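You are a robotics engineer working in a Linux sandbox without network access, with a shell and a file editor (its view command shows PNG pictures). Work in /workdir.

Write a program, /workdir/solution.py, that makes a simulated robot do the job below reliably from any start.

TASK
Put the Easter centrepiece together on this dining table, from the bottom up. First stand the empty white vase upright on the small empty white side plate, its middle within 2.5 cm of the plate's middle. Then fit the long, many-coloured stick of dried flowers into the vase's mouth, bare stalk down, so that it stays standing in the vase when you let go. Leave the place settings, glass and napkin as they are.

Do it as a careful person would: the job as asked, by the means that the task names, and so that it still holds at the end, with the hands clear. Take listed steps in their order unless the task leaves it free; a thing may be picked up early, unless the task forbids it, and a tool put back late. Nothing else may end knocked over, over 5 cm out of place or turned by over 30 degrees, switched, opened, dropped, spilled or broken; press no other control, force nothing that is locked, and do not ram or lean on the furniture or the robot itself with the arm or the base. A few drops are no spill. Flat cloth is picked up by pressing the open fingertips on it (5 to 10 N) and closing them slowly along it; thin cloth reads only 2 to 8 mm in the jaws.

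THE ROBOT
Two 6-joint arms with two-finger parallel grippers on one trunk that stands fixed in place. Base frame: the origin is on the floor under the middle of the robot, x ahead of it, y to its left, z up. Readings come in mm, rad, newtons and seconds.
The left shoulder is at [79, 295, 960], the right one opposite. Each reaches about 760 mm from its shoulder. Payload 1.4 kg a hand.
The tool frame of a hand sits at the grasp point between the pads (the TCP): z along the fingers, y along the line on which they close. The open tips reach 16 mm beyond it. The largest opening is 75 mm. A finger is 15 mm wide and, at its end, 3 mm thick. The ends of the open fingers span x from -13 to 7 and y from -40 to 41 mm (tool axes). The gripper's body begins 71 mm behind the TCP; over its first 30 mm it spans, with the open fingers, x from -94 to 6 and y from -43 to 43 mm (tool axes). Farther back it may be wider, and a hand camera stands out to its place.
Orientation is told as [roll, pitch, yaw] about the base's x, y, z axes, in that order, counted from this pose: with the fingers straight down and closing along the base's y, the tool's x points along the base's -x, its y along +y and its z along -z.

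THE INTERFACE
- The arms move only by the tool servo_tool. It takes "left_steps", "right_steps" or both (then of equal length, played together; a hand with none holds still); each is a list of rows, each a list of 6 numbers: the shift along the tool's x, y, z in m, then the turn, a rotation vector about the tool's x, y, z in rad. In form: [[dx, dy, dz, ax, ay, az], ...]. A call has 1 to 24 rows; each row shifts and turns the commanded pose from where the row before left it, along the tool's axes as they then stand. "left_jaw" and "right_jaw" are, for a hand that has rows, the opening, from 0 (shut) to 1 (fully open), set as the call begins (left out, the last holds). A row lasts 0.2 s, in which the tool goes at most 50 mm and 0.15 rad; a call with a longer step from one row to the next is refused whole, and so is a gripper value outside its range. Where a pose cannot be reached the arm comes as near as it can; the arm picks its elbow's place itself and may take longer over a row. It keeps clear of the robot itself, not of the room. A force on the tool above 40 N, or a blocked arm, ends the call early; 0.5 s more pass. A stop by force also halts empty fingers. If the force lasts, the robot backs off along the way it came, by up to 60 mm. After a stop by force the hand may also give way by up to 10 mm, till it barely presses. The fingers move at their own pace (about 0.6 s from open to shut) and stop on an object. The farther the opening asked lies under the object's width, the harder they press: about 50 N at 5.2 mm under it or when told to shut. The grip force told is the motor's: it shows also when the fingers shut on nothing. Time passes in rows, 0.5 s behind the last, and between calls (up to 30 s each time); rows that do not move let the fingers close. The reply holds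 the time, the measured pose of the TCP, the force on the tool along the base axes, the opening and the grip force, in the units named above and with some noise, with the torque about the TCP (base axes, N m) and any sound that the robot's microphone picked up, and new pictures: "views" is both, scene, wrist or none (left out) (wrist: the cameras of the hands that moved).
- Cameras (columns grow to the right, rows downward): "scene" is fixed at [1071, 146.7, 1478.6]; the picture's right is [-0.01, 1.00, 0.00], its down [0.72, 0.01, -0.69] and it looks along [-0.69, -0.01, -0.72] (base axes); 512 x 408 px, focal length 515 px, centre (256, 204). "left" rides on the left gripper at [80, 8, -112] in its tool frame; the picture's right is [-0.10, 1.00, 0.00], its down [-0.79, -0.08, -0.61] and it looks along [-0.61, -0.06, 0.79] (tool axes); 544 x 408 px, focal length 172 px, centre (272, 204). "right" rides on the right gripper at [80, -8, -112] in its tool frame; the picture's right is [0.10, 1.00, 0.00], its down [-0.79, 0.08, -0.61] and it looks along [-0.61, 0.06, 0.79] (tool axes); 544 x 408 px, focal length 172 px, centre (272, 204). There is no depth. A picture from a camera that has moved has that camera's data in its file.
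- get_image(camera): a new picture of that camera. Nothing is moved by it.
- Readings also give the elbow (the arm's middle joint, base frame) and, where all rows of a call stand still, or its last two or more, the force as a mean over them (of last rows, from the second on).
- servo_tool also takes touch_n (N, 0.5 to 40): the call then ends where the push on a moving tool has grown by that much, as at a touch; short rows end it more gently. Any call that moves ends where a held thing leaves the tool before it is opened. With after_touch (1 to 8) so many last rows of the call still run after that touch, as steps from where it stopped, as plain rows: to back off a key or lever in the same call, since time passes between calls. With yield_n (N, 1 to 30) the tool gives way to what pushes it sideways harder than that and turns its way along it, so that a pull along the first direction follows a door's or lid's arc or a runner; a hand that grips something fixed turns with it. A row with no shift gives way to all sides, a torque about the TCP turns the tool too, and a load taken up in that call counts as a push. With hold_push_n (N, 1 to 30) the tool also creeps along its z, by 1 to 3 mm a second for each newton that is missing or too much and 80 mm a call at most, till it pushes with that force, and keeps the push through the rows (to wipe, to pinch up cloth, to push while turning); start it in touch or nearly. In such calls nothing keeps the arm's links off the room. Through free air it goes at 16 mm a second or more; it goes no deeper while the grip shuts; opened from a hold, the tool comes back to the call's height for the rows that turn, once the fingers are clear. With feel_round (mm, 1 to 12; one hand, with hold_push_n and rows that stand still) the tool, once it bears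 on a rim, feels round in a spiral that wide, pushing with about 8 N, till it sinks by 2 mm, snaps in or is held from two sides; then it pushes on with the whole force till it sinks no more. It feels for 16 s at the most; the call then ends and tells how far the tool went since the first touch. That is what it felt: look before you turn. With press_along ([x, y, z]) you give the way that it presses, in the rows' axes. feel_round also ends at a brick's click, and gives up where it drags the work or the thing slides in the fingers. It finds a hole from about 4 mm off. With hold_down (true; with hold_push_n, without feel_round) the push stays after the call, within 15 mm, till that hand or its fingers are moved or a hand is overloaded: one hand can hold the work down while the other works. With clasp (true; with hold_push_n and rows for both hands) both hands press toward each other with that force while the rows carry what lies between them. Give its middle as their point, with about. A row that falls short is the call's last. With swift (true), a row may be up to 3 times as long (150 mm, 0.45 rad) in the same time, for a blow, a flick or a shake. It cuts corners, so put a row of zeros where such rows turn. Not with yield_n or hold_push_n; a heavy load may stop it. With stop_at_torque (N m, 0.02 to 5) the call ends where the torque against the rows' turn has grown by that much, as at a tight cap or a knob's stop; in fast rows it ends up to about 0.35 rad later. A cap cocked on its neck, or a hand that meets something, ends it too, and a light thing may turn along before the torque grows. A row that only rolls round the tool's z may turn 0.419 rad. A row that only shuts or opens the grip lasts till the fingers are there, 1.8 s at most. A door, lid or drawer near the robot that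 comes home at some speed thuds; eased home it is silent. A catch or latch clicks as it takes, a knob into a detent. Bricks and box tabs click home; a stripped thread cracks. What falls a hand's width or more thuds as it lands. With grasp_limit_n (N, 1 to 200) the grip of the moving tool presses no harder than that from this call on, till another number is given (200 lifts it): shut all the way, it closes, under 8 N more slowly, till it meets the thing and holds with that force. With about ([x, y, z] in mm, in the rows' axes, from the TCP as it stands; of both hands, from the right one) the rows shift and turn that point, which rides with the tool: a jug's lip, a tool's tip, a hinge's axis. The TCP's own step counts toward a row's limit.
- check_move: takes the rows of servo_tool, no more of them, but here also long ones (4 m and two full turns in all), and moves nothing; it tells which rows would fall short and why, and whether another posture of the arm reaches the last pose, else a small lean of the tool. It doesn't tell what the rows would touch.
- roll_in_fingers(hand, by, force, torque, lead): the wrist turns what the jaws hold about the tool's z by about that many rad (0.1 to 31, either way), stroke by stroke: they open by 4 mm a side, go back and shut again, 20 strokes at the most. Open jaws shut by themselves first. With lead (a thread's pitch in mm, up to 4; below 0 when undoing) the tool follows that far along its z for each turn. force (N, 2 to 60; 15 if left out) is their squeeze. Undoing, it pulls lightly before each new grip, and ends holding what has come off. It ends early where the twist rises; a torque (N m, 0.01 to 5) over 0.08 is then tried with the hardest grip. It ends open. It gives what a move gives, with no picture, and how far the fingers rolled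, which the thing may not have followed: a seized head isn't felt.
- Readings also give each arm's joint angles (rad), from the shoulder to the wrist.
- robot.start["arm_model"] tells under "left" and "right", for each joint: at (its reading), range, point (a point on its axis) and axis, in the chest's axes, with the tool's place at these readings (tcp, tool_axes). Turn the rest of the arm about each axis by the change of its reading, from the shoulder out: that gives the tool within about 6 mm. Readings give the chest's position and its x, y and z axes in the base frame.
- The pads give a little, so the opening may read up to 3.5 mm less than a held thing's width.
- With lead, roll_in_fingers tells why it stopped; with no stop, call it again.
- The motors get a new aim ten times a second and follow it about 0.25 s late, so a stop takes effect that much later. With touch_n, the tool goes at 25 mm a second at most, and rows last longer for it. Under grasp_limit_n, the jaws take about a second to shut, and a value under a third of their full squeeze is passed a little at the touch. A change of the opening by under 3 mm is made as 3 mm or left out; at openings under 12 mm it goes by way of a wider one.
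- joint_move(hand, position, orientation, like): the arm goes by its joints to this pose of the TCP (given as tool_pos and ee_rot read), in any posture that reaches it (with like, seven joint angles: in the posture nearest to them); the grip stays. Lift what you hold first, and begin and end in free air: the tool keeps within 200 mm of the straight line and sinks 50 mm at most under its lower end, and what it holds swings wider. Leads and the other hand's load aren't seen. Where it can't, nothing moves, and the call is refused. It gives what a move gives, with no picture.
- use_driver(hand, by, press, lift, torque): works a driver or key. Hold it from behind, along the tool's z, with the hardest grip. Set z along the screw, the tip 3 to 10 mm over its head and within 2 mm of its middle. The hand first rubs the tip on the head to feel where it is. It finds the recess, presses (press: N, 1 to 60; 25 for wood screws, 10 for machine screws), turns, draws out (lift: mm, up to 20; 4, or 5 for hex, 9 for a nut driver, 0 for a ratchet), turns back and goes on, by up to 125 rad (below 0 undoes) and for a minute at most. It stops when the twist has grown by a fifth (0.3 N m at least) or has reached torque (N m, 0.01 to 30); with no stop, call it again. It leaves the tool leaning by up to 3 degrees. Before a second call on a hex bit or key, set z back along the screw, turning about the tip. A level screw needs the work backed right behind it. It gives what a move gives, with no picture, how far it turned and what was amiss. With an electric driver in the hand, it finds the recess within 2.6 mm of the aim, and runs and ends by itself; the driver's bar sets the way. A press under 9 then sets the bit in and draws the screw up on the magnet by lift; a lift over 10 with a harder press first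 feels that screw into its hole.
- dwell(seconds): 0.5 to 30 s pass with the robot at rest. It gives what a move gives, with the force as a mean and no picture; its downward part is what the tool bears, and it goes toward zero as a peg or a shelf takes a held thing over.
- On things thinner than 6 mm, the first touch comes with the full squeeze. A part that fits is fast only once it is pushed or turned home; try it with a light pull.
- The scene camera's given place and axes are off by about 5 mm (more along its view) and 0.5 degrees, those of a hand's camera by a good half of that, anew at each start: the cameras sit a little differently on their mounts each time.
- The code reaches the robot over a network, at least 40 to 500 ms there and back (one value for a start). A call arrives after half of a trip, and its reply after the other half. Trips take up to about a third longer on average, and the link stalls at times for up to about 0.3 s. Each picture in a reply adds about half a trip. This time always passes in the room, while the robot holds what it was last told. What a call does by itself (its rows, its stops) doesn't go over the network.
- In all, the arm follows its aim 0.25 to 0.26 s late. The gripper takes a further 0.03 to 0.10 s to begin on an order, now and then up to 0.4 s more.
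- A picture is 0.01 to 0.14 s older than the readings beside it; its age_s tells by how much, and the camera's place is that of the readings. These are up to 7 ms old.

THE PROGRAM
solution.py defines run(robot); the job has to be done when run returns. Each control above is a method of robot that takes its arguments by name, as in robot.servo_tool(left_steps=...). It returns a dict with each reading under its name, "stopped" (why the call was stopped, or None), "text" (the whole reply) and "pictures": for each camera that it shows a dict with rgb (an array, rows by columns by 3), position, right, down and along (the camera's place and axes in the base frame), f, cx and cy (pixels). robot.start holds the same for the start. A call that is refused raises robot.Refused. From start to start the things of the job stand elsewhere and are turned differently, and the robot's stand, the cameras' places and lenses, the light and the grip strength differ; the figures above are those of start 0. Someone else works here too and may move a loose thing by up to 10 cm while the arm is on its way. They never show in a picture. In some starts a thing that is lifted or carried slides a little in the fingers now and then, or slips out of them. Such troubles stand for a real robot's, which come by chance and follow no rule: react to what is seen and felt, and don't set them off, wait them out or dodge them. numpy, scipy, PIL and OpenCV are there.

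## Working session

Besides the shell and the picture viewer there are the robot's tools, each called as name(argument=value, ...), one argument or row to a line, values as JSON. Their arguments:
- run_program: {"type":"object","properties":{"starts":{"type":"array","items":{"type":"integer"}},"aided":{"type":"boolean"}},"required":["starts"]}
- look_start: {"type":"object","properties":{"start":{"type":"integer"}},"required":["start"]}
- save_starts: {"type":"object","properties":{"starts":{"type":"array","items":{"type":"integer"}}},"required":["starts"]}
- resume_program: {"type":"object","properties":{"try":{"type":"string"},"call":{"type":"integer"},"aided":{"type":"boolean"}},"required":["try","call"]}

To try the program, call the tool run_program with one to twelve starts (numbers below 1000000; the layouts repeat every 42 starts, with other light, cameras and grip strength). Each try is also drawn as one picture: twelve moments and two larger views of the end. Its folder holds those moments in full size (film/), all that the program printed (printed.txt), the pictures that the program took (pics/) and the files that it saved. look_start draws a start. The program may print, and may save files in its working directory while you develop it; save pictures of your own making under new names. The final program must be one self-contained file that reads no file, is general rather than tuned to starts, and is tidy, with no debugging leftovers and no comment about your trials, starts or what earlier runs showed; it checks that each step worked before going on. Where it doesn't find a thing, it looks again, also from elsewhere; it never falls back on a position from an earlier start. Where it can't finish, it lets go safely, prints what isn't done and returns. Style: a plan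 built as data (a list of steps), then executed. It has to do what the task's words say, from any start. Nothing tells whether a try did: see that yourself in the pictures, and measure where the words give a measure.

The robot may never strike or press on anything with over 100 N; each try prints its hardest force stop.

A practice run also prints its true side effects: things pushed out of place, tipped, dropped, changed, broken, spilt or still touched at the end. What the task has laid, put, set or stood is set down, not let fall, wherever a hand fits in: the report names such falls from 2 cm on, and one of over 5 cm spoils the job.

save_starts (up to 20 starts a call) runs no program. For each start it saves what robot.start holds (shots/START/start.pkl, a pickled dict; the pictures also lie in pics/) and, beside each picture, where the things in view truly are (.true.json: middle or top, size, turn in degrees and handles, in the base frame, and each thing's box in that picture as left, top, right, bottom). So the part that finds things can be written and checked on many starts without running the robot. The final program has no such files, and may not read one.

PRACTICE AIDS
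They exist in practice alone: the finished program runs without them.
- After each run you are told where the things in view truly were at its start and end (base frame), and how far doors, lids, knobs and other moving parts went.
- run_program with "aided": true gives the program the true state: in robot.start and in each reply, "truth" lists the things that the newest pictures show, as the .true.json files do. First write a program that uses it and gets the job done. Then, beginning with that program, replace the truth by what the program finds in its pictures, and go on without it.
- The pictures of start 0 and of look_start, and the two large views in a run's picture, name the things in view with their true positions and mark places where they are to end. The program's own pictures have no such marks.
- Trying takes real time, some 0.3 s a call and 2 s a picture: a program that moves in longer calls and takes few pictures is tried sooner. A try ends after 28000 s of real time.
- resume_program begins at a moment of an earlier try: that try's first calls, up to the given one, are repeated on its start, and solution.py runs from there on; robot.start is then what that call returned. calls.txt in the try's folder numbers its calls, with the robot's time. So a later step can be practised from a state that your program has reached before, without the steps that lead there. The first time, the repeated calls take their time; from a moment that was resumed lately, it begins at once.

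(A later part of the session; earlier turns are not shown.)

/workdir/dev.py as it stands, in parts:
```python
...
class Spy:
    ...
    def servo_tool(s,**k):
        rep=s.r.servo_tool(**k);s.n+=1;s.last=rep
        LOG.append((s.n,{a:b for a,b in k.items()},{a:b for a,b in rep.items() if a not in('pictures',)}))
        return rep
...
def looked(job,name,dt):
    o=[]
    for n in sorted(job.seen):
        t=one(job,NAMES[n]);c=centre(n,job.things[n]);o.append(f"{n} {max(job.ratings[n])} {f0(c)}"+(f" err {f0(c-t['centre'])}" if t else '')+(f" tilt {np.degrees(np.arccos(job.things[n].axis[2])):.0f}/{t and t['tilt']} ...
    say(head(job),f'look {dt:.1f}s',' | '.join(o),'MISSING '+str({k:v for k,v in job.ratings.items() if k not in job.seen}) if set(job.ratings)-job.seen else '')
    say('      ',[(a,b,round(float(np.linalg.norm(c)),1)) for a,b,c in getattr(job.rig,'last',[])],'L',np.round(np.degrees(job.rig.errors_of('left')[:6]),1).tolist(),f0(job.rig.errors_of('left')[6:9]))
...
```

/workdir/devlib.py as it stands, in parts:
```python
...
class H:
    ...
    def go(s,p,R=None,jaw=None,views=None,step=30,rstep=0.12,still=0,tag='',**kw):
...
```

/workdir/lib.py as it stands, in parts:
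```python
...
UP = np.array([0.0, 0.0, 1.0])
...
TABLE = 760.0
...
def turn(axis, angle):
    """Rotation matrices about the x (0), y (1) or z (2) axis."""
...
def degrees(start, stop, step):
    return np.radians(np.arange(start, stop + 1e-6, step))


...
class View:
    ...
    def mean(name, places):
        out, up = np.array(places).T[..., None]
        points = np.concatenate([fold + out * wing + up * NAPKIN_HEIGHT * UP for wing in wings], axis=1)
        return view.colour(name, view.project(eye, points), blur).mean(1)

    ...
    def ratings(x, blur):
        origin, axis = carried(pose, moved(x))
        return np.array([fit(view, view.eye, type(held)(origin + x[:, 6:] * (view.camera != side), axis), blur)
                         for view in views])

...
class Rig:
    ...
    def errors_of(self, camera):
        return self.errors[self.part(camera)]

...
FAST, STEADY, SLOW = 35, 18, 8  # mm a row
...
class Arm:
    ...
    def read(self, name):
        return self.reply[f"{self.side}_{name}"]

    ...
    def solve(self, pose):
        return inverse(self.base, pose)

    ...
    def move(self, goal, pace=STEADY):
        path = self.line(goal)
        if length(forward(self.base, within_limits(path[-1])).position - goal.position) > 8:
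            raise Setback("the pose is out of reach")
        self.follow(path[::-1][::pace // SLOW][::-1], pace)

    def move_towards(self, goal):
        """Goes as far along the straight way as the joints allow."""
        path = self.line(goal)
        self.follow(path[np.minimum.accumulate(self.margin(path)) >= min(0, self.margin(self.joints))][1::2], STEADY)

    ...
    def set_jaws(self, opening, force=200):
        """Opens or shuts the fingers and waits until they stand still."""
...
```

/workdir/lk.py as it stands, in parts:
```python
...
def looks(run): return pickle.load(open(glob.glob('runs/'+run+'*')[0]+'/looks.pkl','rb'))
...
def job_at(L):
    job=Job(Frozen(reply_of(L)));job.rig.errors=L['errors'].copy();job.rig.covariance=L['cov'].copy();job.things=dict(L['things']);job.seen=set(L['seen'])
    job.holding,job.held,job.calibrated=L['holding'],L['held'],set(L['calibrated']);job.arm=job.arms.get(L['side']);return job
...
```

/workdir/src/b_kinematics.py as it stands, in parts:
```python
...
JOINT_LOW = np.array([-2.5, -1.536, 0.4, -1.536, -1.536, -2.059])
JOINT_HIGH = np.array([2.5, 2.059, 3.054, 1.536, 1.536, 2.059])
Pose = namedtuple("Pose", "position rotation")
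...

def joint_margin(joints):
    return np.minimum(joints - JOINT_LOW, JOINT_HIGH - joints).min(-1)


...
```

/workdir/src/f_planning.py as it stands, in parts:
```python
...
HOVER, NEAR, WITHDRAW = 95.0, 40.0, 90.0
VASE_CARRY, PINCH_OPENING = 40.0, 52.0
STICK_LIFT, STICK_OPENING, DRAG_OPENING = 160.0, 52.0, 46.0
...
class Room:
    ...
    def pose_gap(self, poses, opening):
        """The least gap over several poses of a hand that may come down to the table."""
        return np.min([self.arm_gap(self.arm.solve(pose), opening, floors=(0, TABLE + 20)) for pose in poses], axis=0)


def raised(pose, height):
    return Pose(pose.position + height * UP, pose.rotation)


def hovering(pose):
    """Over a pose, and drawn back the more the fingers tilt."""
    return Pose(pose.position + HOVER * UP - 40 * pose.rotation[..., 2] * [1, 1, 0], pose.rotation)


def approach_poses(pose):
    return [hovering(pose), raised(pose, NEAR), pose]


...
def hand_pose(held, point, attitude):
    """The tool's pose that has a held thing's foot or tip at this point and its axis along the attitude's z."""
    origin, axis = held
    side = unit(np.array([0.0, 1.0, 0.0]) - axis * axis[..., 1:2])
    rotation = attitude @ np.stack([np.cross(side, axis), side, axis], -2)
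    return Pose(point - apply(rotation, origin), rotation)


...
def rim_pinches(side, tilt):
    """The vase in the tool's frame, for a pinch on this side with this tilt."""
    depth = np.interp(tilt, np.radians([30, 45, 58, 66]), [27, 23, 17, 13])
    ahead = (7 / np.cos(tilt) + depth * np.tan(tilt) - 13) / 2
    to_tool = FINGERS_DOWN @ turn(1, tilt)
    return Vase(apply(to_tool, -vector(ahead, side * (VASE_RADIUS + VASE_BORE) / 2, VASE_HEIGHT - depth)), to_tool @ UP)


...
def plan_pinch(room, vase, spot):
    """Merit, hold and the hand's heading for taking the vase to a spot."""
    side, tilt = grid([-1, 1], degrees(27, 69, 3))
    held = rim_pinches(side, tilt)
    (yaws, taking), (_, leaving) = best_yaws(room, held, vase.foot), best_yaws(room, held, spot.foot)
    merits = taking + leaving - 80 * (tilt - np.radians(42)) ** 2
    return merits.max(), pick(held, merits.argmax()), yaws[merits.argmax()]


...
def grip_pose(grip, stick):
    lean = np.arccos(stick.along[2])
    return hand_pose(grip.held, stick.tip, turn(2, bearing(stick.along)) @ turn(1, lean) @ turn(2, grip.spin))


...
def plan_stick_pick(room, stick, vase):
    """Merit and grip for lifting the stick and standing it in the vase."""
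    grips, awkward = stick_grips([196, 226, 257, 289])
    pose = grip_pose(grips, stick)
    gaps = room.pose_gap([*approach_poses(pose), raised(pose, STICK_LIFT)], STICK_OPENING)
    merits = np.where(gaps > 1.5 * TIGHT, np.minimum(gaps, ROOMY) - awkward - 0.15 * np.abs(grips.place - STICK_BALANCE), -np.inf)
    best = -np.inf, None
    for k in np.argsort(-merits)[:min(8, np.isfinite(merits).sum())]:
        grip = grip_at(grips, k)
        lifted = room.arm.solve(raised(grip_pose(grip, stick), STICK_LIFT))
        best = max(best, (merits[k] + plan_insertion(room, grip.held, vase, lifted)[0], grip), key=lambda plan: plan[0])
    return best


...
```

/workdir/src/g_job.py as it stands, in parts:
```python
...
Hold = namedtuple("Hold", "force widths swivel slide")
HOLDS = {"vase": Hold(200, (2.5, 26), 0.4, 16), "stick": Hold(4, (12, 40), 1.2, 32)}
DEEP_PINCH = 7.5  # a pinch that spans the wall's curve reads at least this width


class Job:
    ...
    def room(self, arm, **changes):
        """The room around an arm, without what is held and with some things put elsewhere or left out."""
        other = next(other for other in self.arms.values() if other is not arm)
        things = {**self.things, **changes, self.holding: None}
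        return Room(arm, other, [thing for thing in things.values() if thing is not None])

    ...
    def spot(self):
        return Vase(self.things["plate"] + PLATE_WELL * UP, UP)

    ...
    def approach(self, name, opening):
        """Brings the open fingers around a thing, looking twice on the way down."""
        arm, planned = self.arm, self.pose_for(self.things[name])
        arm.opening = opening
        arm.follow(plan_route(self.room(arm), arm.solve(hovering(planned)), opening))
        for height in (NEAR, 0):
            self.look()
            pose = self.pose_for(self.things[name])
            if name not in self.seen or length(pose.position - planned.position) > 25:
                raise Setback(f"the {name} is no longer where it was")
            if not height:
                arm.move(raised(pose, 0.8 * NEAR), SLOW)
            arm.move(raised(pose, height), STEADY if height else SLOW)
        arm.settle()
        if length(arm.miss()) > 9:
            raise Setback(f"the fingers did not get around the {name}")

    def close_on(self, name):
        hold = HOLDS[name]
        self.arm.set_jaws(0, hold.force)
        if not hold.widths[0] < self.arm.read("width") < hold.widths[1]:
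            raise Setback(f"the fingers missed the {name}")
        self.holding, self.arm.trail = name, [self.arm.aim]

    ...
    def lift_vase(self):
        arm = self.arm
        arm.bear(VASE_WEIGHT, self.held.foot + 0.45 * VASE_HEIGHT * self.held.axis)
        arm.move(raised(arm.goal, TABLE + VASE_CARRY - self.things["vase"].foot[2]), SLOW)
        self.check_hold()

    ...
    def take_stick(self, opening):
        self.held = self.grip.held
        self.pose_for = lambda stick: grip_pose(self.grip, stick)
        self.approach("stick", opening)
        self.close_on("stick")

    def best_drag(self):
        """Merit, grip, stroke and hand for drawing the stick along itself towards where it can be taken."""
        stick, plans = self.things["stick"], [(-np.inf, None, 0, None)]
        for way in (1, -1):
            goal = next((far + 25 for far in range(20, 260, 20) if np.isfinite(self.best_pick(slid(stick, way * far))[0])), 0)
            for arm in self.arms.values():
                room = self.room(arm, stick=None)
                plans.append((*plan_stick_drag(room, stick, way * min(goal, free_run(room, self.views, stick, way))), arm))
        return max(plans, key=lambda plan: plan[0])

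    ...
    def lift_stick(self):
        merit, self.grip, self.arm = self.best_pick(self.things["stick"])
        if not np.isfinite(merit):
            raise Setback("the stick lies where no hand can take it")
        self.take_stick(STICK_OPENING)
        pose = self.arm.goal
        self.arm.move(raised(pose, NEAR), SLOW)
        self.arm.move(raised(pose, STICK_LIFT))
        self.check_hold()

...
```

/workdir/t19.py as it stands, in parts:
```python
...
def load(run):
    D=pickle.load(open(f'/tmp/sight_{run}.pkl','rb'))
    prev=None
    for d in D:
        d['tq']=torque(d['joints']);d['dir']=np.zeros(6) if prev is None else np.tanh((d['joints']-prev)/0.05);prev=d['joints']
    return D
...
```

```bash
cd /workdir && cat runs/007_start0/solution.py; grep -a "^grip\|^lift" runs/007_start0/printed.txt | cut -c1-150 | sed 's/cmd.*F\[/F[/' ; cat runs/008_start0/solution.py; grep -a "^grip\|^lift" runs/008_start0/printed.txt | sed 's/cmd.*F\[/F[/'| cut -c1-110; python3 - <<'EOF'
import pickle
L=pickle.load(open('/workdir/runs/014_start2/log.pkl','rb'))
t=[e for e in L if e[2].get('truth')][0][2]['truth']
print([x for x in t if 'palm' in x['name']])
print([e[2]['text'] for e in L if e[1].get('grasp_limit_n')==4][0][:700])
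EOF
```

```text
import sys; sys.path.insert(0,'/workdir')
from devlib import *
from core import *
def T(h,n):
    return [(t['centre'],t['size'],t['yaw'],t['tilt'],t['foot_top_z']) for t in h.last['truth'] if t['name']==n and 'centre' in t]
def run(robot):
    L=H(robot,'left')
    for f in (4,6,8,10,13,16,20,25,30):
        L.go(L.p,jaw=0,still=8,grasp_limit_n=f,views='both',tag=f'grip {f}');print(T(L,'dried flower palm'))
        if f<14:
            L.go(L.p+[0,0,40],step=10,views='both',tag='lift');print(T(L,'dried flower palm'))
            L.go(L.p-[0,0,40],step=10,tag='down')
        L.go(L.p,jaw=0.7,still=3)
    print(L.last['text'][-400:])
grip 4 t=61.8 F[-0.5, 0.5, 0.7] w=26.1 g=5.1 stop=None
lift t=63.7 F[-1.3, 1.2, -2.1] w=26.1 g=4.5 stop=None
grip 6 t=72.2 F[-0.7, 2.5, 2.0] w=20.3 g=7.0 stop=None
lift t=74.1 F[1.4, 0.6, -2.5] w=20.3 g=6.4 stop=None
grip 8 t=82.3 F[-1.3, 2.1, 1.2] w=19.9 g=6.8 stop=None
lift t=84.2 F[0.9, 0.3, -2.2] w=19.9 g=6.6 stop=None
grip 10 t=92.4 F[-0.4, 0.3, 0.5] w=20.3 g=7.2 stop=None
lift t=94.3 F[0.8, -0.4, -2.1] w=20.3 g=6.6 stop=None
grip 13 t=102.4 F[-1.3, 3.5, 1.1] w=19.5 g=9.3 stop=None
lift t=104.4 F[0.3, -2.3, -1.6] w=19.5 g=8.8 stop=None
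grip 16 t=113.0 F[2.3, -4.1, 0.5] w=17.2 g=14.4 stop=None
grip 20 t=119.9 F[-1.5, 3.7, 1.6] w=13.7 g=16.1 stop=None
grip 25 t=126.0 F[-1.2, 3.5, 2.0] w=10.9 g=23.8 stop=None
grip 30 t=132.8 F[-0.6, -1.0, -0.1] w=10.9 g=27.8 stop=None
import sys; sys.path.insert(0,'/workdir')
from devlib import *
from core import *
def T(h,n):
    return [(t['centre'],t['yaw'],t['tilt'],t['foot_top_z']) for t in h.last['truth'] if t['name']==n and 'centre' in t]
def run(robot):
    L=H(robot,'left')
    for f in (1.5,2,3,4,4,2,4.5,2,5,2):
        r=L.go(L.p,jaw=0,still=8,grasp_limit_n=f,tag=f'grip {f}')
        if f<3.5:
            L.go(L.p+[0,0,50],step=25,views='wrist',tag='lift');print(T(L,'dried flower palm'))
            L.go(L.p-[0,0,50],step=15)
        L.go(L.p,jaw=0.7,still=3)
grip 1.5 t=61.8 F[-0.4, 0.3, 0.6] w=29.2 g=1.9 stop=None
lift t=63.0 F[0.3, -0.4, -2.8] w=29.2 g=0.4 stop=None
grip 2 t=70.8 F[0.5, -1.1, 1.0] w=28.9 g=2.1 stop=None
lift t=72.0 F[1.5, -0.5, -2.7] w=28.9 g=1.7 stop=None
grip 3 t=79.6 F[-1.3, 2.8, 1.3] w=26.1 g=4.2 stop=None
lift t=80.8 F[0.6, 0.8, -2.6] w=26.1 g=4.2 stop=None
grip 4 t=88.4 F[-0.6, 0.4, 0.8] w=25.4 g=6.3 stop=None
grip 4 t=94.3 F[-0.9, 1.0, 1.9] w=25.4 g=5.5 stop=None
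grip 2 t=100.3 F[-0.2, 0.8, 0.2] w=28.9 g=1.9 stop=None
lift t=103.5 F[-0.7, 0.2, 0.4] w=0.0 g=0.1 stop=stopped in row 2 (left hand): the held thing left the tool; th
grip 4.5 t=113.1 F[-0.7, -0.3, 1.8] w=0.0 g=38.1 stop=None
grip 2 t=120.6 F[-2.5, 3.5, 2.4] w=0.0 g=39.0 stop=None
lift t=121.8 F[0.5, -4.9, -2.2] w=0.0 g=38.6 stop=None
grip 5 t=131.0 F[-2.2, 4.2, 1.0] w=0.0 g=38.6 stop=None
grip 2 t=139.0 F[-0.1, -1.6, 0.0] w=0.0 g=22.4 stop=None
lift t=140.2 F[-0.6, 2.2, -0.9] w=0.0 g=22.4 stop=None
[{'name': 'dried flower palm', 'centre': [429.0, 82.0, 775.0], 'size': [358.0, 32.0, 31.0], 'yaw': -135.0, 'tilt': 0, 'foot_top_z': [760.0, 791.0]}]
clock: 116.2
left_tool_pos: [357.7, 21.5, 774.8]
left_ee_rot: [-0.101, 0.333, -2.405]
left_contact_force: [-0.1, 0.1, 0.2]
left_mean force: [-1.11, 0.87, 1.02]
left_wrist_torque: [-0.04, 0.04, 0.02]
left_width: 27.9
left_finger_force: 2.9
left_joint angles: [0.981, 0.895, 0.0, 1.482, 0.92, 1.883, -1.382]
left_elbow: [185.8, 112.1, 1124.9]
right_tool_pos: [393.8, -226.8, 939.5]
right_ee_rot: [0.609, 0.262, -0.58]
right_contact_force: [0.6, -0.6, 2.2]
right_mean force: [0.38, 0.41, 1.56]
right_wrist_torque: [-0.1, 0.08, -0.05]
right_width: 75.0
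right_finger_force: 0.0
right_joint angles: [-0.141, 0.328, 0.0, 1.789, 0.96, 0.916, 0.543]
right_elbow: [163.8, -315.0, 1210.1]
left joints allow a tu
```

```bash
cd /workdir && grep -n "grasp_limit_n" runs/014_start2/calls.txt | cut -c1-200 | head; sed -n 1,3p runs/014_start2/calls.txt | cut -c1-200; python3 - <<'EOF'
import pickle
L=pickle.load(open('/workdir/runs/014_start2/log.pkl','rb'))
for e in L:
    if e[1].get('grasp_limit_n')==4: print(e[0],e[2]['clock'])
EOF
sed -n 1,60p devlib.py
```

```text
1 1.1 s servo_tool
2 8.5 s servo_tool
3 13.6 s servo_tool
42 116.2
47 126.8
66 182.0
import numpy as np,pickle
from scipy.spatial.transform import Rotation as Rot
np.set_printoptions(precision=1,suppress=True,linewidth=170)
R0=np.diag([-1.,1,-1])
def rpy(r,p,y): return Rot.from_euler('xyz',[r,p,y]).as_matrix()@R0
def deg(r,p,y): return rpy(*np.radians([r,p,y]))
class H:
    def __init__(s,robot,side):
        s.robot=robot;s.side=side;s.last=robot.start;s.p,s.R=s.meas();s.log=[]
    def meas(s,r=None):
        r=r or s.last
        return np.array(r[s.side+'_tool_pos']),rpy(*r[s.side+'_ee_rot'])
    def rows(s,p,R,step=30,rstep=0.12):
        rv=Rot.from_matrix(s.R.T@R).as_rotvec(); n=max(1,int(np.ceil(max(np.linalg.norm(p-s.p)/step,np.linalg.norm(rv)/rstep))))
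        out=[];Rc=s.R
        for i in range(n):
            out.append(list(Rc.T@(p-s.p)/n/1000)+list(rv/n));Rc=Rc@Rot.from_rotvec(rv/n).as_matrix()
        return [[float(x) for x in r] for r in out]
    def go(s,p,R=None,jaw=None,views=None,step=30,rstep=0.12,still=0,tag='',**kw):
        p=np.array(p,float);R=s.R if R is None else R
        rows=s.rows(p,R,step,rstep)+[[0.]*6]*still
        while rows:
            a=dict(kw);a[s.side+'_steps']=rows[:24];rows=rows[24:]
            if jaw is not None:a[s.side+'_jaw']=jaw
            if views and not rows:a['views']=views
            r=s.robot.servo_tool(**a)
            if r['stopped']:break
        s.last=r;s.p,s.R=p,R
        s.report(tag)
        return r
    def report(s,tag=''):
        r=s.last;mp,mR=s.meas()
        print(f"{tag} t={r['clock']:.1f} cmd{s.p} err{mp-s.p} rot{np.degrees(Rot.from_matrix(mR@s.R.T).as_rotvec())} F{r[s.side+'_contact_force']} w={r[s.side+'_width']} g={r[s.side+'_finger_force']} stop={r['stopped']}")
        s.log.append((tag,s.p.copy(),s.R.copy(),r))
    def sync(s): s.p,s.R=s.meas()
```

```bash
cd /workdir && cat > solution.py <<'EOF'
import sys; sys.path.insert(0,'/workdir')
from devlib import *
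def T(h,n='dried flower palm'):
    return [(t['centre'],t['yaw'],t['tilt'],t['foot_top_z']) for t in h.last.get('truth',[]) if t['name']==n and 'centre' in t]
def run(robot):
    L=H(robot,'left');L.p=L.p+[0,0,-1]
    def jaws(w,lim,n=4):
        o=[]
        for k in range(n):
            r=robot.servo_tool(left_steps=[[0.]*6]*2,left_jaw=w/75,grasp_limit_n=lim);o.append(f"{r['left_width']}/{r['left_finger_force']}")
        print('jaws',w,'lim',lim,*o)
    for w,lim in ((27,200),(26,200),(26,4),(26,5),(25.5,6),(25.5,200),(25.5,5)):
        jaws(52,200,1);jaws(34,200,1);jaws(w,lim)
    L.go(L.p+[0,0,40],step=8,tag='lift');L.go(L.p+[0,0,100],step=18,views='scene',tag='lift');print(T(L))
    L.go(L.p,still=10,views='scene');print(T(L))
    L.go(L.p-[0,0,100],step=18);L.go(L.p-[0,0,40],step=8)
    for w in (25,24,23,22,21,20,19):
        jaws(34,200,1);jaws(w,200,3)
    jaws(52,200,1)
EOF
```

```text
(no output)
```

resume_program(
  try="014_start2",
  call=41,
  aided=true,
)

```text
start 2: the program ran to its end; ended at 215 s after 76 calls; force stops 0; side effects: easter palm broken; picture: runs/015_start2/film.png
truly, at the start (base frame, mm): vase middle [691.0, 288.0, 820.0], turned 146.0 degrees; side plate middle [488.0, 7.0, 768.0], turned 135.0 degrees; dried flower palm middle [429.0, 82.0, 775.0], turned -135.0 degrees; tall glass middle [352.0, 146.0, 828.0], turned 135.0 degrees; folded daffodil napkin middle [374.0, 115.0, 837.0], turned -133.0 degrees; soup spoon middle [206.0, 294.0, 766.0], turned -42.0 degrees; boiled egg half middle [395.0, 380.0, 777.0], turned 39.0 degrees; soup plate middle [382.0, 393.0, 784.0], turned 126.0 degrees; glass charger plate middle [382.0, 396.0, 770.0], turned -154.0 degrees; sausage slice middle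 [386.0, 424.0, 773.0], turned 135.0 degrees; fork middle [490.0, 569.0, 766.0], turned -48.0 degrees
truly, at the end (base frame, mm): vase middle [490.0, 4.0, 824.0], turned 143.0 degrees; side plate middle [488.0, 7.0, 768.0], turned 135.0 degrees; dried flower palm middle [435.0, 88.0, 772.0], turned -135.0 degrees; folded daffodil napkin middle [374.0, 115.0, 837.0], turned -133.0 degrees; tall glass middle [352.0, 146.0, 828.0], turned 135.0 degrees; soup spoon middle [206.0, 294.0, 766.0], turned -42.0 degrees; fork middle [682.0, -191.0, 766.0], turned 137.0 degrees; boiled egg half middle [395.0, 380.0, 777.0], turned 39.0 degrees; soup plate middle [382.0, 393.0, 784.0], turned 126.0 degrees; glass charger plate middle [382.0, 396.0, 770.0], turned -154.0 degrees; sausage slice middle [386.0, 424.0, 773.0], turned 135.0 degrees; glass charger plate middle [792.0, -14.0, 770.0], turned 118.0 degrees; soup plate middle [793.0, -14.0, 784.0], turned -70.0 degrees; sausage slice middle [794.0, 14.0, 773.0], turned 135.0 degrees
jaws 52 lim 200 52.0/0.1
jaws 34 lim 200 34.0/0.1
jaws 27 lim 200 25.6/6.3 25.6/5.9 25.6/6.1 25.6/6.5
jaws 52 lim 200 51.8/0.0
jaws 34 lim 200 33.8/0.0
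jaws 26 lim 200 26.6/4.5 26.6/5.2 26.6/5.0 26.6/5.1
jaws 52 lim 200 51.4/0.1
jaws 34 lim 200 33.4/0.1
jaws 26 lim 4 27.4/3.5 27.4/3.6 27.4/3.2 27.4/2.9
jaws 52 lim 200 52.4/0.1
jaws 34 lim 200 34.4/0.1
jaws 26 lim 5 27.0/3.7 27.1/3.9 27.1/4.1 27.1/3.8
jaws 52 lim 200 52.0/0.0
jaws 34 lim 200 34.0/0.1
jaws 25.5 lim 6 26.8/4.1 26.8/4.2 26.8/4.0 26.8/4.1
jaws 52 lim 200 51.9/0.0
jaws 34 lim 200 33.9/0.0
jaws 25.5 lim 200 25.5/0.1 25.5/0.1 25.5/0.1 25.5/0.1
jaws 52 lim 200 52.5/0.1
jaws 34 lim 200 34.5/0.1
jaws 25.5 lim 5 25.6/0.1 25.6/0.2 25.6/0.0 25.6/0.0
lift t=168.8 cmd[358.7  19.6 817.9] err[-3.1  4.4 -9.6] rot[ 1.5  0.7 -0.2] F[0.4, 0.1, -2.8] w=25.6 g=0.1 stop=None
lift t=170.8 cmd[358.7  19.6 917.9] err[-0.4  1.9 -9.2] rot[ 1.6  0.7 -0.1] F[-0.4, -0.6, -2.2] w=25.6 g=0.1 stop=None
[([425.0, 88.0, 776.0], -136.0, 0, [760.0, 791.0])]
 t=173.9 cmd[358.7  19.6 917.9] err[-0.4  1.9 -9.3] rot[ 1.6  0.7 -0.1] F[0.0, -0.9, -1.3] w=25.6 g=0.1 stop=None
[([425.0, 88.0, 776.0], -136.0, 0, [760.0, 791.0])]
 t=176.0 cmd[358.7  19.6 817.9] err[ 1.1 -0.9  4.2] rot[-0.  -0.2 -0.1] F[-0.5, 0.4, 1.8] w=25.6 g=0.2 stop=None
 t=177.7 cmd[358.7  19.6 777.9] err[ 2.  -3.1 22.1] rot[ 0.2 -1.4 -0.6] F[-1.4, 1.2, 7.6] w=25.6 g=0.6 stop=None
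jaws 34 lim 200 33.6/0.0
jaws 25 lim 200 24.8/0.4 24.8/0.3 24.6/0.3
jaws 34 lim 200 33.6/0.1
jaws 24 lim 200 23.6/0.1 23.6/0.0 23.6/0.1
jaws 34 lim 200 33.6/0.1
jaws 23 lim 200 22.6/0.0 22.6/0.0 22.6/0.0
jaws 34 lim 200 33.8/0.6
jaws 22 lim 200 21.8/0.0 21.8/0.0 21.8/0.0
jaws 34 lim 200 33.8/1.1
jaws 21 lim 200 21.1/2.9 21.1/2.7 21.1/3.1
jaws 34 lim 200 34.2/0.1
jaws 20 lim 200 19.1/14.4 18.9/13.3 18.9/13.3
jaws 34 lim 200 33.9/0.0
jaws 19 lim 200 13.2/24.5 18.8/0.0 18.8/0.0
jaws 52 lim 200 51.8/0.1
```

```bash
cd /workdir && cat > solution.py <<'EOF'
import sys; sys.path.insert(0,'/workdir')
from devlib import *
def run(robot):
    def jaws(w,lim,n=6):
        r=robot.servo_tool(left_steps=[[0.]*6]*n,left_jaw=w/75,grasp_limit_n=lim);return r['left_width'],r['left_finger_force']
    for w,lim in ((25.5,5),(0,3),(25,5),(24,4),(24.5,5),(22,4),(24,5),(0,3.5),(23,5)):
        o=[]
        for k in range(7):
            jaws(52-0.7*k,200,3);a=jaws(w,lim);b=jaws(w,lim);o.append(f'{b[0]}/{np.mean([b[1]]+[jaws(w,lim,1)[1] for _ in range(1)]):.1f}'+('' if abs(a[0]-b[0])<0.3 else f'({a[0]})'))
            if b[1]<1 or b[0]<23: print(w,lim,*o,'CRUSHED');return
        print(w,lim,*o)
    jaws(52,200)
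EOF
```

```text
(no output)
```

resume_program(
  try="014_start2",
  call=41,
  aided=true,
)

```text
start 2: the program ran to its end; ended at 363 s after 128 calls; force stops 0; side effects: easter palm broken; picture: runs/016_start2/film.png
truly, at the start (base frame, mm): vase middle [691.0, 288.0, 820.0], turned 146.0 degrees; side plate middle [488.0, 7.0, 768.0], turned 135.0 degrees; dried flower palm middle [429.0, 82.0, 775.0], turned -135.0 degrees; tall glass middle [352.0, 146.0, 828.0], turned 135.0 degrees; folded daffodil napkin middle [374.0, 115.0, 837.0], turned -133.0 degrees; soup spoon middle [206.0, 294.0, 766.0], turned -42.0 degrees; boiled egg half middle [395.0, 380.0, 777.0], turned 39.0 degrees; soup plate middle [382.0, 393.0, 784.0], turned 126.0 degrees; glass charger plate middle [382.0, 396.0, 770.0], turned -154.0 degrees; sausage slice middle [386.0, 424.0, 773.0], turned 135.0 degrees; fork middle [490.0, 569.0, 766.0], turned -48.0 degrees
truly, at the end (base frame, mm): vase middle [490.0, 4.0, 824.0], turned 143.0 degrees; side plate middle [488.0, 7.0, 768.0], turned 135.0 degrees; dried flower palm middle [428.0, 89.0, 776.0], turned -135.0 degrees; folded daffodil napkin middle [374.0, 115.0, 837.0], turned -133.0 degrees; tall glass middle [352.0, 146.0, 828.0], turned 135.0 degrees; soup spoon middle [206.0, 294.0, 766.0], turned -42.0 degrees; fork middle [682.0, -191.0, 766.0], turned 137.0 degrees; boiled egg half middle [395.0, 380.0, 777.0], turned 39.0 degrees; soup plate middle [382.0, 393.0, 784.0], turned 126.0 degrees; glass charger plate middle [382.0, 396.0, 770.0], turned -154.0 degrees; sausage slice middle [386.0, 424.0, 773.0], turned 135.0 degrees; glass charger plate middle [792.0, -14.0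, 770.0], turned 118.0 degrees; soup plate middle [793.0, -14.0, 784.0], turned -70.0 degrees; sausage slice middle [794.0, 14.0, 773.0], turned 135.0 degrees
25.5 5 26.8/4.5 24.8/7.3 24.8/6.9 26.8/3.1 24.8/7.3 26.2/4.2 25.9/4.4
0 3 25.3/5.2 26.2/4.0 25.3/5.5 25.5/4.8 25.6/5.1 25.3/5.8 27.9/2.0
25 5 26.2/3.9 25.9/4.5 24.8/7.0 26.2/4.0 26.4/3.9 24.4/7.3 24.4/6.9
24 4 25.5/5.0 25.1/6.1 26.8/2.6 25.2/5.8 25.3/5.3 25.1/6.2 24.9/6.1
24.5 5 26.2/3.1 25.9/3.9 24.8/7.0 24.8/0.0 CRUSHED
```

```bash
cd /workdir && python3 - <<'EOF'
import re
def sub(f,a,b,n=1):
    s=open(f).read();assert s.count(a)>=1,(f,a);open(f,'w').write(s.replace(a,b) if n==0 else s.replace(a,b,n))
sub('src/b_kinematics.py','''def joint_margin(joints):
    return np.minimum(joints - JOINT_LOW, JOINT_HIGH - joints).min(-1)''','''def joint_margin(joints):
    """The least angle to a limit; the last bend of the elbow adds little reach, so it counts for less."""
    return np.minimum((joints - JOINT_LOW) * [1, 1, 0.22, 1, 1, 1], JOINT_HIGH - joints).min(-1)''')
sub('src/f_planning.py','''def hovering(pose):
    """Over a pose, and drawn back the more the fingers tilt."""
    return Pose(pose.position + HOVER * UP - 40 * pose.rotation[..., 2] * [1, 1, 0], pose.rotation)


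def approach_poses(pose):
    return [hovering(pose), raised(pose, NEAR), pose]
''','''def hovering(pose, height):
    """Over a pose, and drawn back the more the fingers tilt."""
    return Pose(pose.position + height * (UP - 0.42 * pose.rotation[..., 2] * [1, 1, 0]), pose.rotation)


def approach_poses(pose):
    return [hovering(pose, HOVER), hovering(pose, NEAR), pose]
''')
sub('src/f_planning.py','np.radians([30, 45, 58, 66]), [27, 23, 17, 13])','np.radians([30, 45, 58, 66, 75]), [27, 23, 17, 13, 8])')
sub('src/f_planning.py','degrees(27, 69, 3)','degrees(27, 75, 3)')
sub('src/f_planning.py','gaps = room.pose_gap([*approach_poses(pose), raised(pose, STICK_LIFT)], STICK_OPENING)','gaps = room.pose_gap([*approach_poses(pose), hovering(pose, STICK_LIFT)], STICK_OPENING)')
sub('src/f_planning.py','room.arm.solve(raised(grip_pose(grip, stick), STICK_LIFT))','room.arm.solve(hovering(grip_pose(grip, stick), STICK_LIFT))')
g='src/g_job.py'
sub(g,'arm.solve(hovering(planned))','arm.solve(hovering(planned, HOVER))')
sub(g,'''                arm.move(raised(pose, 0.8 * NEAR), SLOW)
            arm.move(raised(pose, height), STEADY if height else SLOW)''','''                arm.move(hovering(pose, 0.8 * NEAR), SLOW)
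            arm.move(hovering(pose, height), STEADY if height else SLOW)''')
sub(g,'arm.move(raised(arm.goal, TABLE + VASE_CARRY - self.things["vase"].foot[2]), SLOW)','arm.move(hovering(arm.goal, TABLE + VASE_CARRY - self.things["vase"].foot[2]), SLOW)')
sub(g,'''        self.arm.move(raised(pose, NEAR), SLOW)
        self.arm.move(raised(pose, STICK_LIFT))
''','''        self.arm.move(hovering(pose, NEAR), SLOW)
        self.arm.move_towards(hovering(pose, STICK_LIFT))
''')
sub(g,'"stick": Hold(4, (12, 40), 1.2, 32)}','"stick": Hold(3, (12, 40), 1.2, 32)}')
sub(g,'''DEEP_PINCH = 7.5  # a pinch that spans the wall's curve reads at least this width
''','''DEEP_PINCH = 7.5  # a pinch that spans the wall's curve reads at least this width
FIRM_GRIP = 4.3  # N; with less, the stick swivels in the fingers
''')
sub(g,'''        self.approach("stick", opening)
        self.close_on("stick")
''','''        self.approach("stick", opening)
        self.close_on("stick")

    def firm_up_grip(self):
        """A higher force limit would crush the flowers, so the jaws close anew until they stop at a firm grip."""
        arm = self.arm
        for slack in np.linspace(5, 9, 6):
            if arm.read("finger_force") > FIRM_GRIP:
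                return
            arm.set_jaws(arm.read("width") + slack)
            self.close_on("stick")
''')
sub(g,'''        self.take_stick(STICK_OPENING)
        pose = self.arm.goal
''','''        self.take_stick(STICK_OPENING)
        self.firm_up_grip()
        pose = self.arm.goal
''')
sub('dev.py','{max(job.ratings[n])}','{max(job.ratings[n]):.2f}')
sub('dev.py',"str({k:v for k,v in job.ratings.items() if k not in job.seen})","str({k:[round(x,2) for x in v] for k,v in job.ratings.items() if k not in job.seen})")
EOF
sh build.sh; cat > t31.py <<'EOF'
from lk import *
for run in ('014_start30','014_start6','014_start2'):
    Ls=looks(run)
    for L in Ls[2:4]:
        job=job_at(L);job.rig.errors=L['errors2'];job.things.update(L['things2'])
        o=[]
        for a in job.arms.values():
            m,held,yaw=plan_pinch(job.room(a,vase=None),job.things['vase'],job.spot())
            if np.isfinite(m):
                q=a.solve(hand_pose(held,job.things['vase'].foot,turn(2,yaw)))
                o.append(f'vase {a.side} {m:.0f} side {-np.sign(held.foot[1]):.0f} tilt {np.degrees(np.arccos(-held.axis[2])):.0f} yaw {np.degrees(yaw):.0f} q {q}')
        print(run,L['n'],job.things['vase'].foot,job.things['plate'],np.degrees(job.rig.errors_of('left')[:6]),job.rig.errors_of('left')[6:9],*o)
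EOF
python3 t31.py; python3 t29.py $(seq 0 41) | cut -c1-200
```

```text
014_start30 6 [780.19 222.58 760.  ] [558.14 -68.37 760.  ] [-0.2  -0.37 -1.09 -5.12 -1.52 -1.  ] [-26.36  11.54   0.52]
014_start30 8 [780.31 223.53 760.  ] [557.37 -67.51 760.  ] [-0.19 -0.57 -1.12 -5.01 -1.15 -0.9 ] [-26.05   9.    -0.75]
014_start6 6 [722.51  12.18 760.  ] [349.16 -47.14 760.  ] [ 0.25  0.28  2.28  5.08 -0.28  1.27] [31.49 -3.3   7.7 ] vase left 82 side -1 tilt 60 yaw -39 q [-0.46  1.18  0.81  0.11 -0.2  -0.12] vase right 10 side -1 tilt 75 yaw 11 q [ 0.42  1.38  0.56 -0.1  -0.23 -0.06]
014_start6 8 [722.5  12.4 760. ] [348.53 -46.91 760.  ] [ 0.33  0.05  1.66  6.16 -0.07  1.08] [32.44 -5.65  5.05] vase left 82 side -1 tilt 60 yaw -32 q [-0.48  1.19  0.78  0.12 -0.06 -0.04] vase right 14 side -1 tilt 75 yaw 11 q [ 0.42  1.38  0.56 -0.1  -0.23 -0.06]
014_start2 6 [688.88 283.04 760.  ] [487.31   3.12 760.  ] [-0.11 -0.42  0.54 -4.32  0.9   1.62] [-9.66  7.51  0.68] vase left 90 side -1 tilt 45 yaw -10 q [-0.11  1.09  0.81  0.45 -0.04 -0.04]
014_start2 8 [689.39 283.78 760.  ] [486.91   2.97 760.  ] [-0.11 -0.43  0.33 -3.98  0.88  1.54] [-8.29  7.48 -0.7 ] vase left 90 side -1 tilt 45 yaw -10 q [-0.11  1.09  0.82  0.45 -0.04 -0.04]
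0 vase left 89 side -1 tilt 42 yaw -3 stick left 43 s 289 along [-0.98, 0.0, -0.17] spin 0
1 vase left 89 side -1 tilt 42 yaw -11 stick left 41 s 289 along [-0.94, 0.0, -0.34] spin 10
2 vase left 89 side -1 tilt 45 yaw -1 stick left 46 s 289 along [-0.94, 0.0, -0.34] spin 0
3 vase left 86 side -1 tilt 54 yaw -11 stick left 41 s 289 along [-0.94, 0.0, -0.34] spin 10
4 vase left 88 side -1 tilt 48 yaw -15 stick left 41 s 289 along [-0.94, 0.0, -0.34] spin 10
5 vase left 90 side -1 tilt 42 yaw -4 stick left 46 s 289 along [-0.94, 0.0, -0.34] spin 0
6 vase left 52 side -1 tilt 69 yaw -45 vase right 15 side -1 tilt 75 yaw 3 drag 1s 127 110.0 left s 124 along [0.94, 0.0, -0.34] spin 170 
  40: -inf  
  80: -inf  
  120: -inf  
  160: -inf  
  200: 53 left s 196 along [0.87, 0.0, -0.5] spin 180 
 drag left 128 120.0 s 124 along [0.87, 0.0, -0.5] spin 170 
 drag right 128 120.0 s 124 along [0.87, 0.0, -0.5] spin 170
7 vase left 89 side -1 tilt 42 yaw -11 stick left 41 s 289 along [-0.94, 0.0, -0.34] spin 10
8 vase left 89 side -1 tilt 42 yaw -11 stick left 41 s 289 along [-0.94, 0.0, -0.34] spin 10
9 vase left 86 side -1 tilt 54 yaw -17 stick left 40 s 289 along [-0.94, 0.0, -0.34] spin 10
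10 vase left 89 side -1 tilt 45 yaw -13 stick left 41 s 289 along [-0.94, 0.0, -0.34] spin 10
11 vase left 85 side -1 tilt 54 yaw -24 stick left 40 s 289 along [-0.94, 0.0, -0.34] spin 10
12 vase left 89 side -1 tilt 45 yaw -7 stick left 41 s 289 along [-0.94, 0.0, -0.34] spin 10
13 vase left 89 side -1 tilt 42 yaw -11 stick left 41 s 289 along [-0.94, 0.0, -0.34] spin 10
14 vase left 89 side -1 tilt 45 yaw -10 stick left 41 s 289 along [-0.94, 0.0, -0.34] spin 10
15 vase left 89 side -1 tilt 42 yaw -10 stick left 41 s 289 along [-0.94, 0.0, -0.34] spin 10
16 vase left 89 side -1 tilt 45 yaw -13 stick left 41 s 289 along [-0.94, 0.0, -0.34] spin 10
17 vase left 89 side -1 tilt 42 yaw -13 stick left 41 s 289 along [-0.94, 0.0, -0.34] spin 10
18 vase left 89 side -1 tilt 42 yaw -9 stick left 43 s 289 along [-0.98, 0.0, -0.17] spin 0
19 vase left 90 side -1 tilt 42 yaw -5 stick left 46 s 289 along [-0.94, 0.0, -0.34] spin 0
20 vase left 89 side -1 tilt 42 yaw -9 stick left 41 s 289 along [-0.94, 0.0, -0.34] spin 10
21 vase left 89 side -1 tilt 42 yaw -12 stick left 41 s 289 along [-0.94, 0.0, -0.34] spin 10
22 vase left 89 side -1 tilt 42 yaw -11 vase right 27 side -1 tilt 72 yaw 20 stick left 43 s 289 along [-0.98, 0.0, -0.17] spin 0
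23 vase left 89 side -1 tilt 42 yaw -11 vase right 46 side -1 tilt 69 yaw 21 stick left 43 s 289 along [-0.98, 0.0, -0.17] spin 0
24 vase left 89 side -1 tilt 42 yaw -5 stick left 43 s 289 along [-0.98, 0.0, -0.17] spin 0
25 vase left 89 side -1 tilt 42 yaw -13 vase right 15 side -1 tilt 75 yaw 16 stick left 41 s 289 along [-0.94, 0.0, -0.34] spin 10
26 vase left 88 side -1 tilt 48 yaw -8 stick left 46 s 289 along [-0.94, 0.0, -0.34] spin 0
27 vase left 89 side -1 tilt 42 yaw -12 stick left 41 s 289 along [-0.94, 0.0, -0.34] spin 10
28 vase left 89 side -1 tilt 42 yaw -9 stick left 43 s 289 along [-0.98, 0.0, -0.17] spin 0
29 vase left 89 side -1 tilt 42 yaw -7 stick left 43 s 289 along [-0.98, 0.0, -0.17] spin 0
30 vase left 45 side -1 tilt 69 yaw -28 stick left 40 s 289 along [-0.94, 0.0, -0.34] spin 10
31 vase left 88 side -1 tilt 48 yaw -15 stick left 41 s 289 along [-0.94, 0.0, -0.34] spin 10
32 vase left 90 side -1 tilt 42 yaw -10 stick left 46 s 289 along [-0.94, 0.0, -0.34] spin 0
33 vase left 89 side -1 tilt 42 yaw -11 stick left 41 s 289 along [-0.94, 0.0, -0.34] spin 10
34 vase left 89 side -1 tilt 42 yaw -9 stick left 43 s 289 along [-0.98, 0.0, -0.17] spin 0
35 vase left 89 side -1 tilt 42 yaw -6 stick left 43 s 289 along [-0.98, 0.0, -0.17] spin 0
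36 vase left 86 side -1 tilt 54 yaw -18 stick left 40 s 289 along [-0.94, 0.0, -0.34] spin 10
37 vase left 89 side -1 tilt 42 yaw -3 stick left 43 s 289 along [-0.98, 0.0, -0.17] spin 0
38 vase left 89 side -1 tilt 42 yaw -13 stick left 41 s 289 along [-0.94, 0.0, -0.34] spin 10
39 vase left 90 side -1 tilt 42 yaw -16 stick left 41 s 289 along [-0.94, 0.0, -0.34] spin 10
40 vase left 86 side -1 tilt 51 yaw -34 stick left 40 s 289 along [-0.94, 0.0, -0.34] spin 10
41 vase left 87 side -1 tilt 51 yaw -25 stick left 40 s 289 along [-0.94, 0.0, -0.34] spin 10
```

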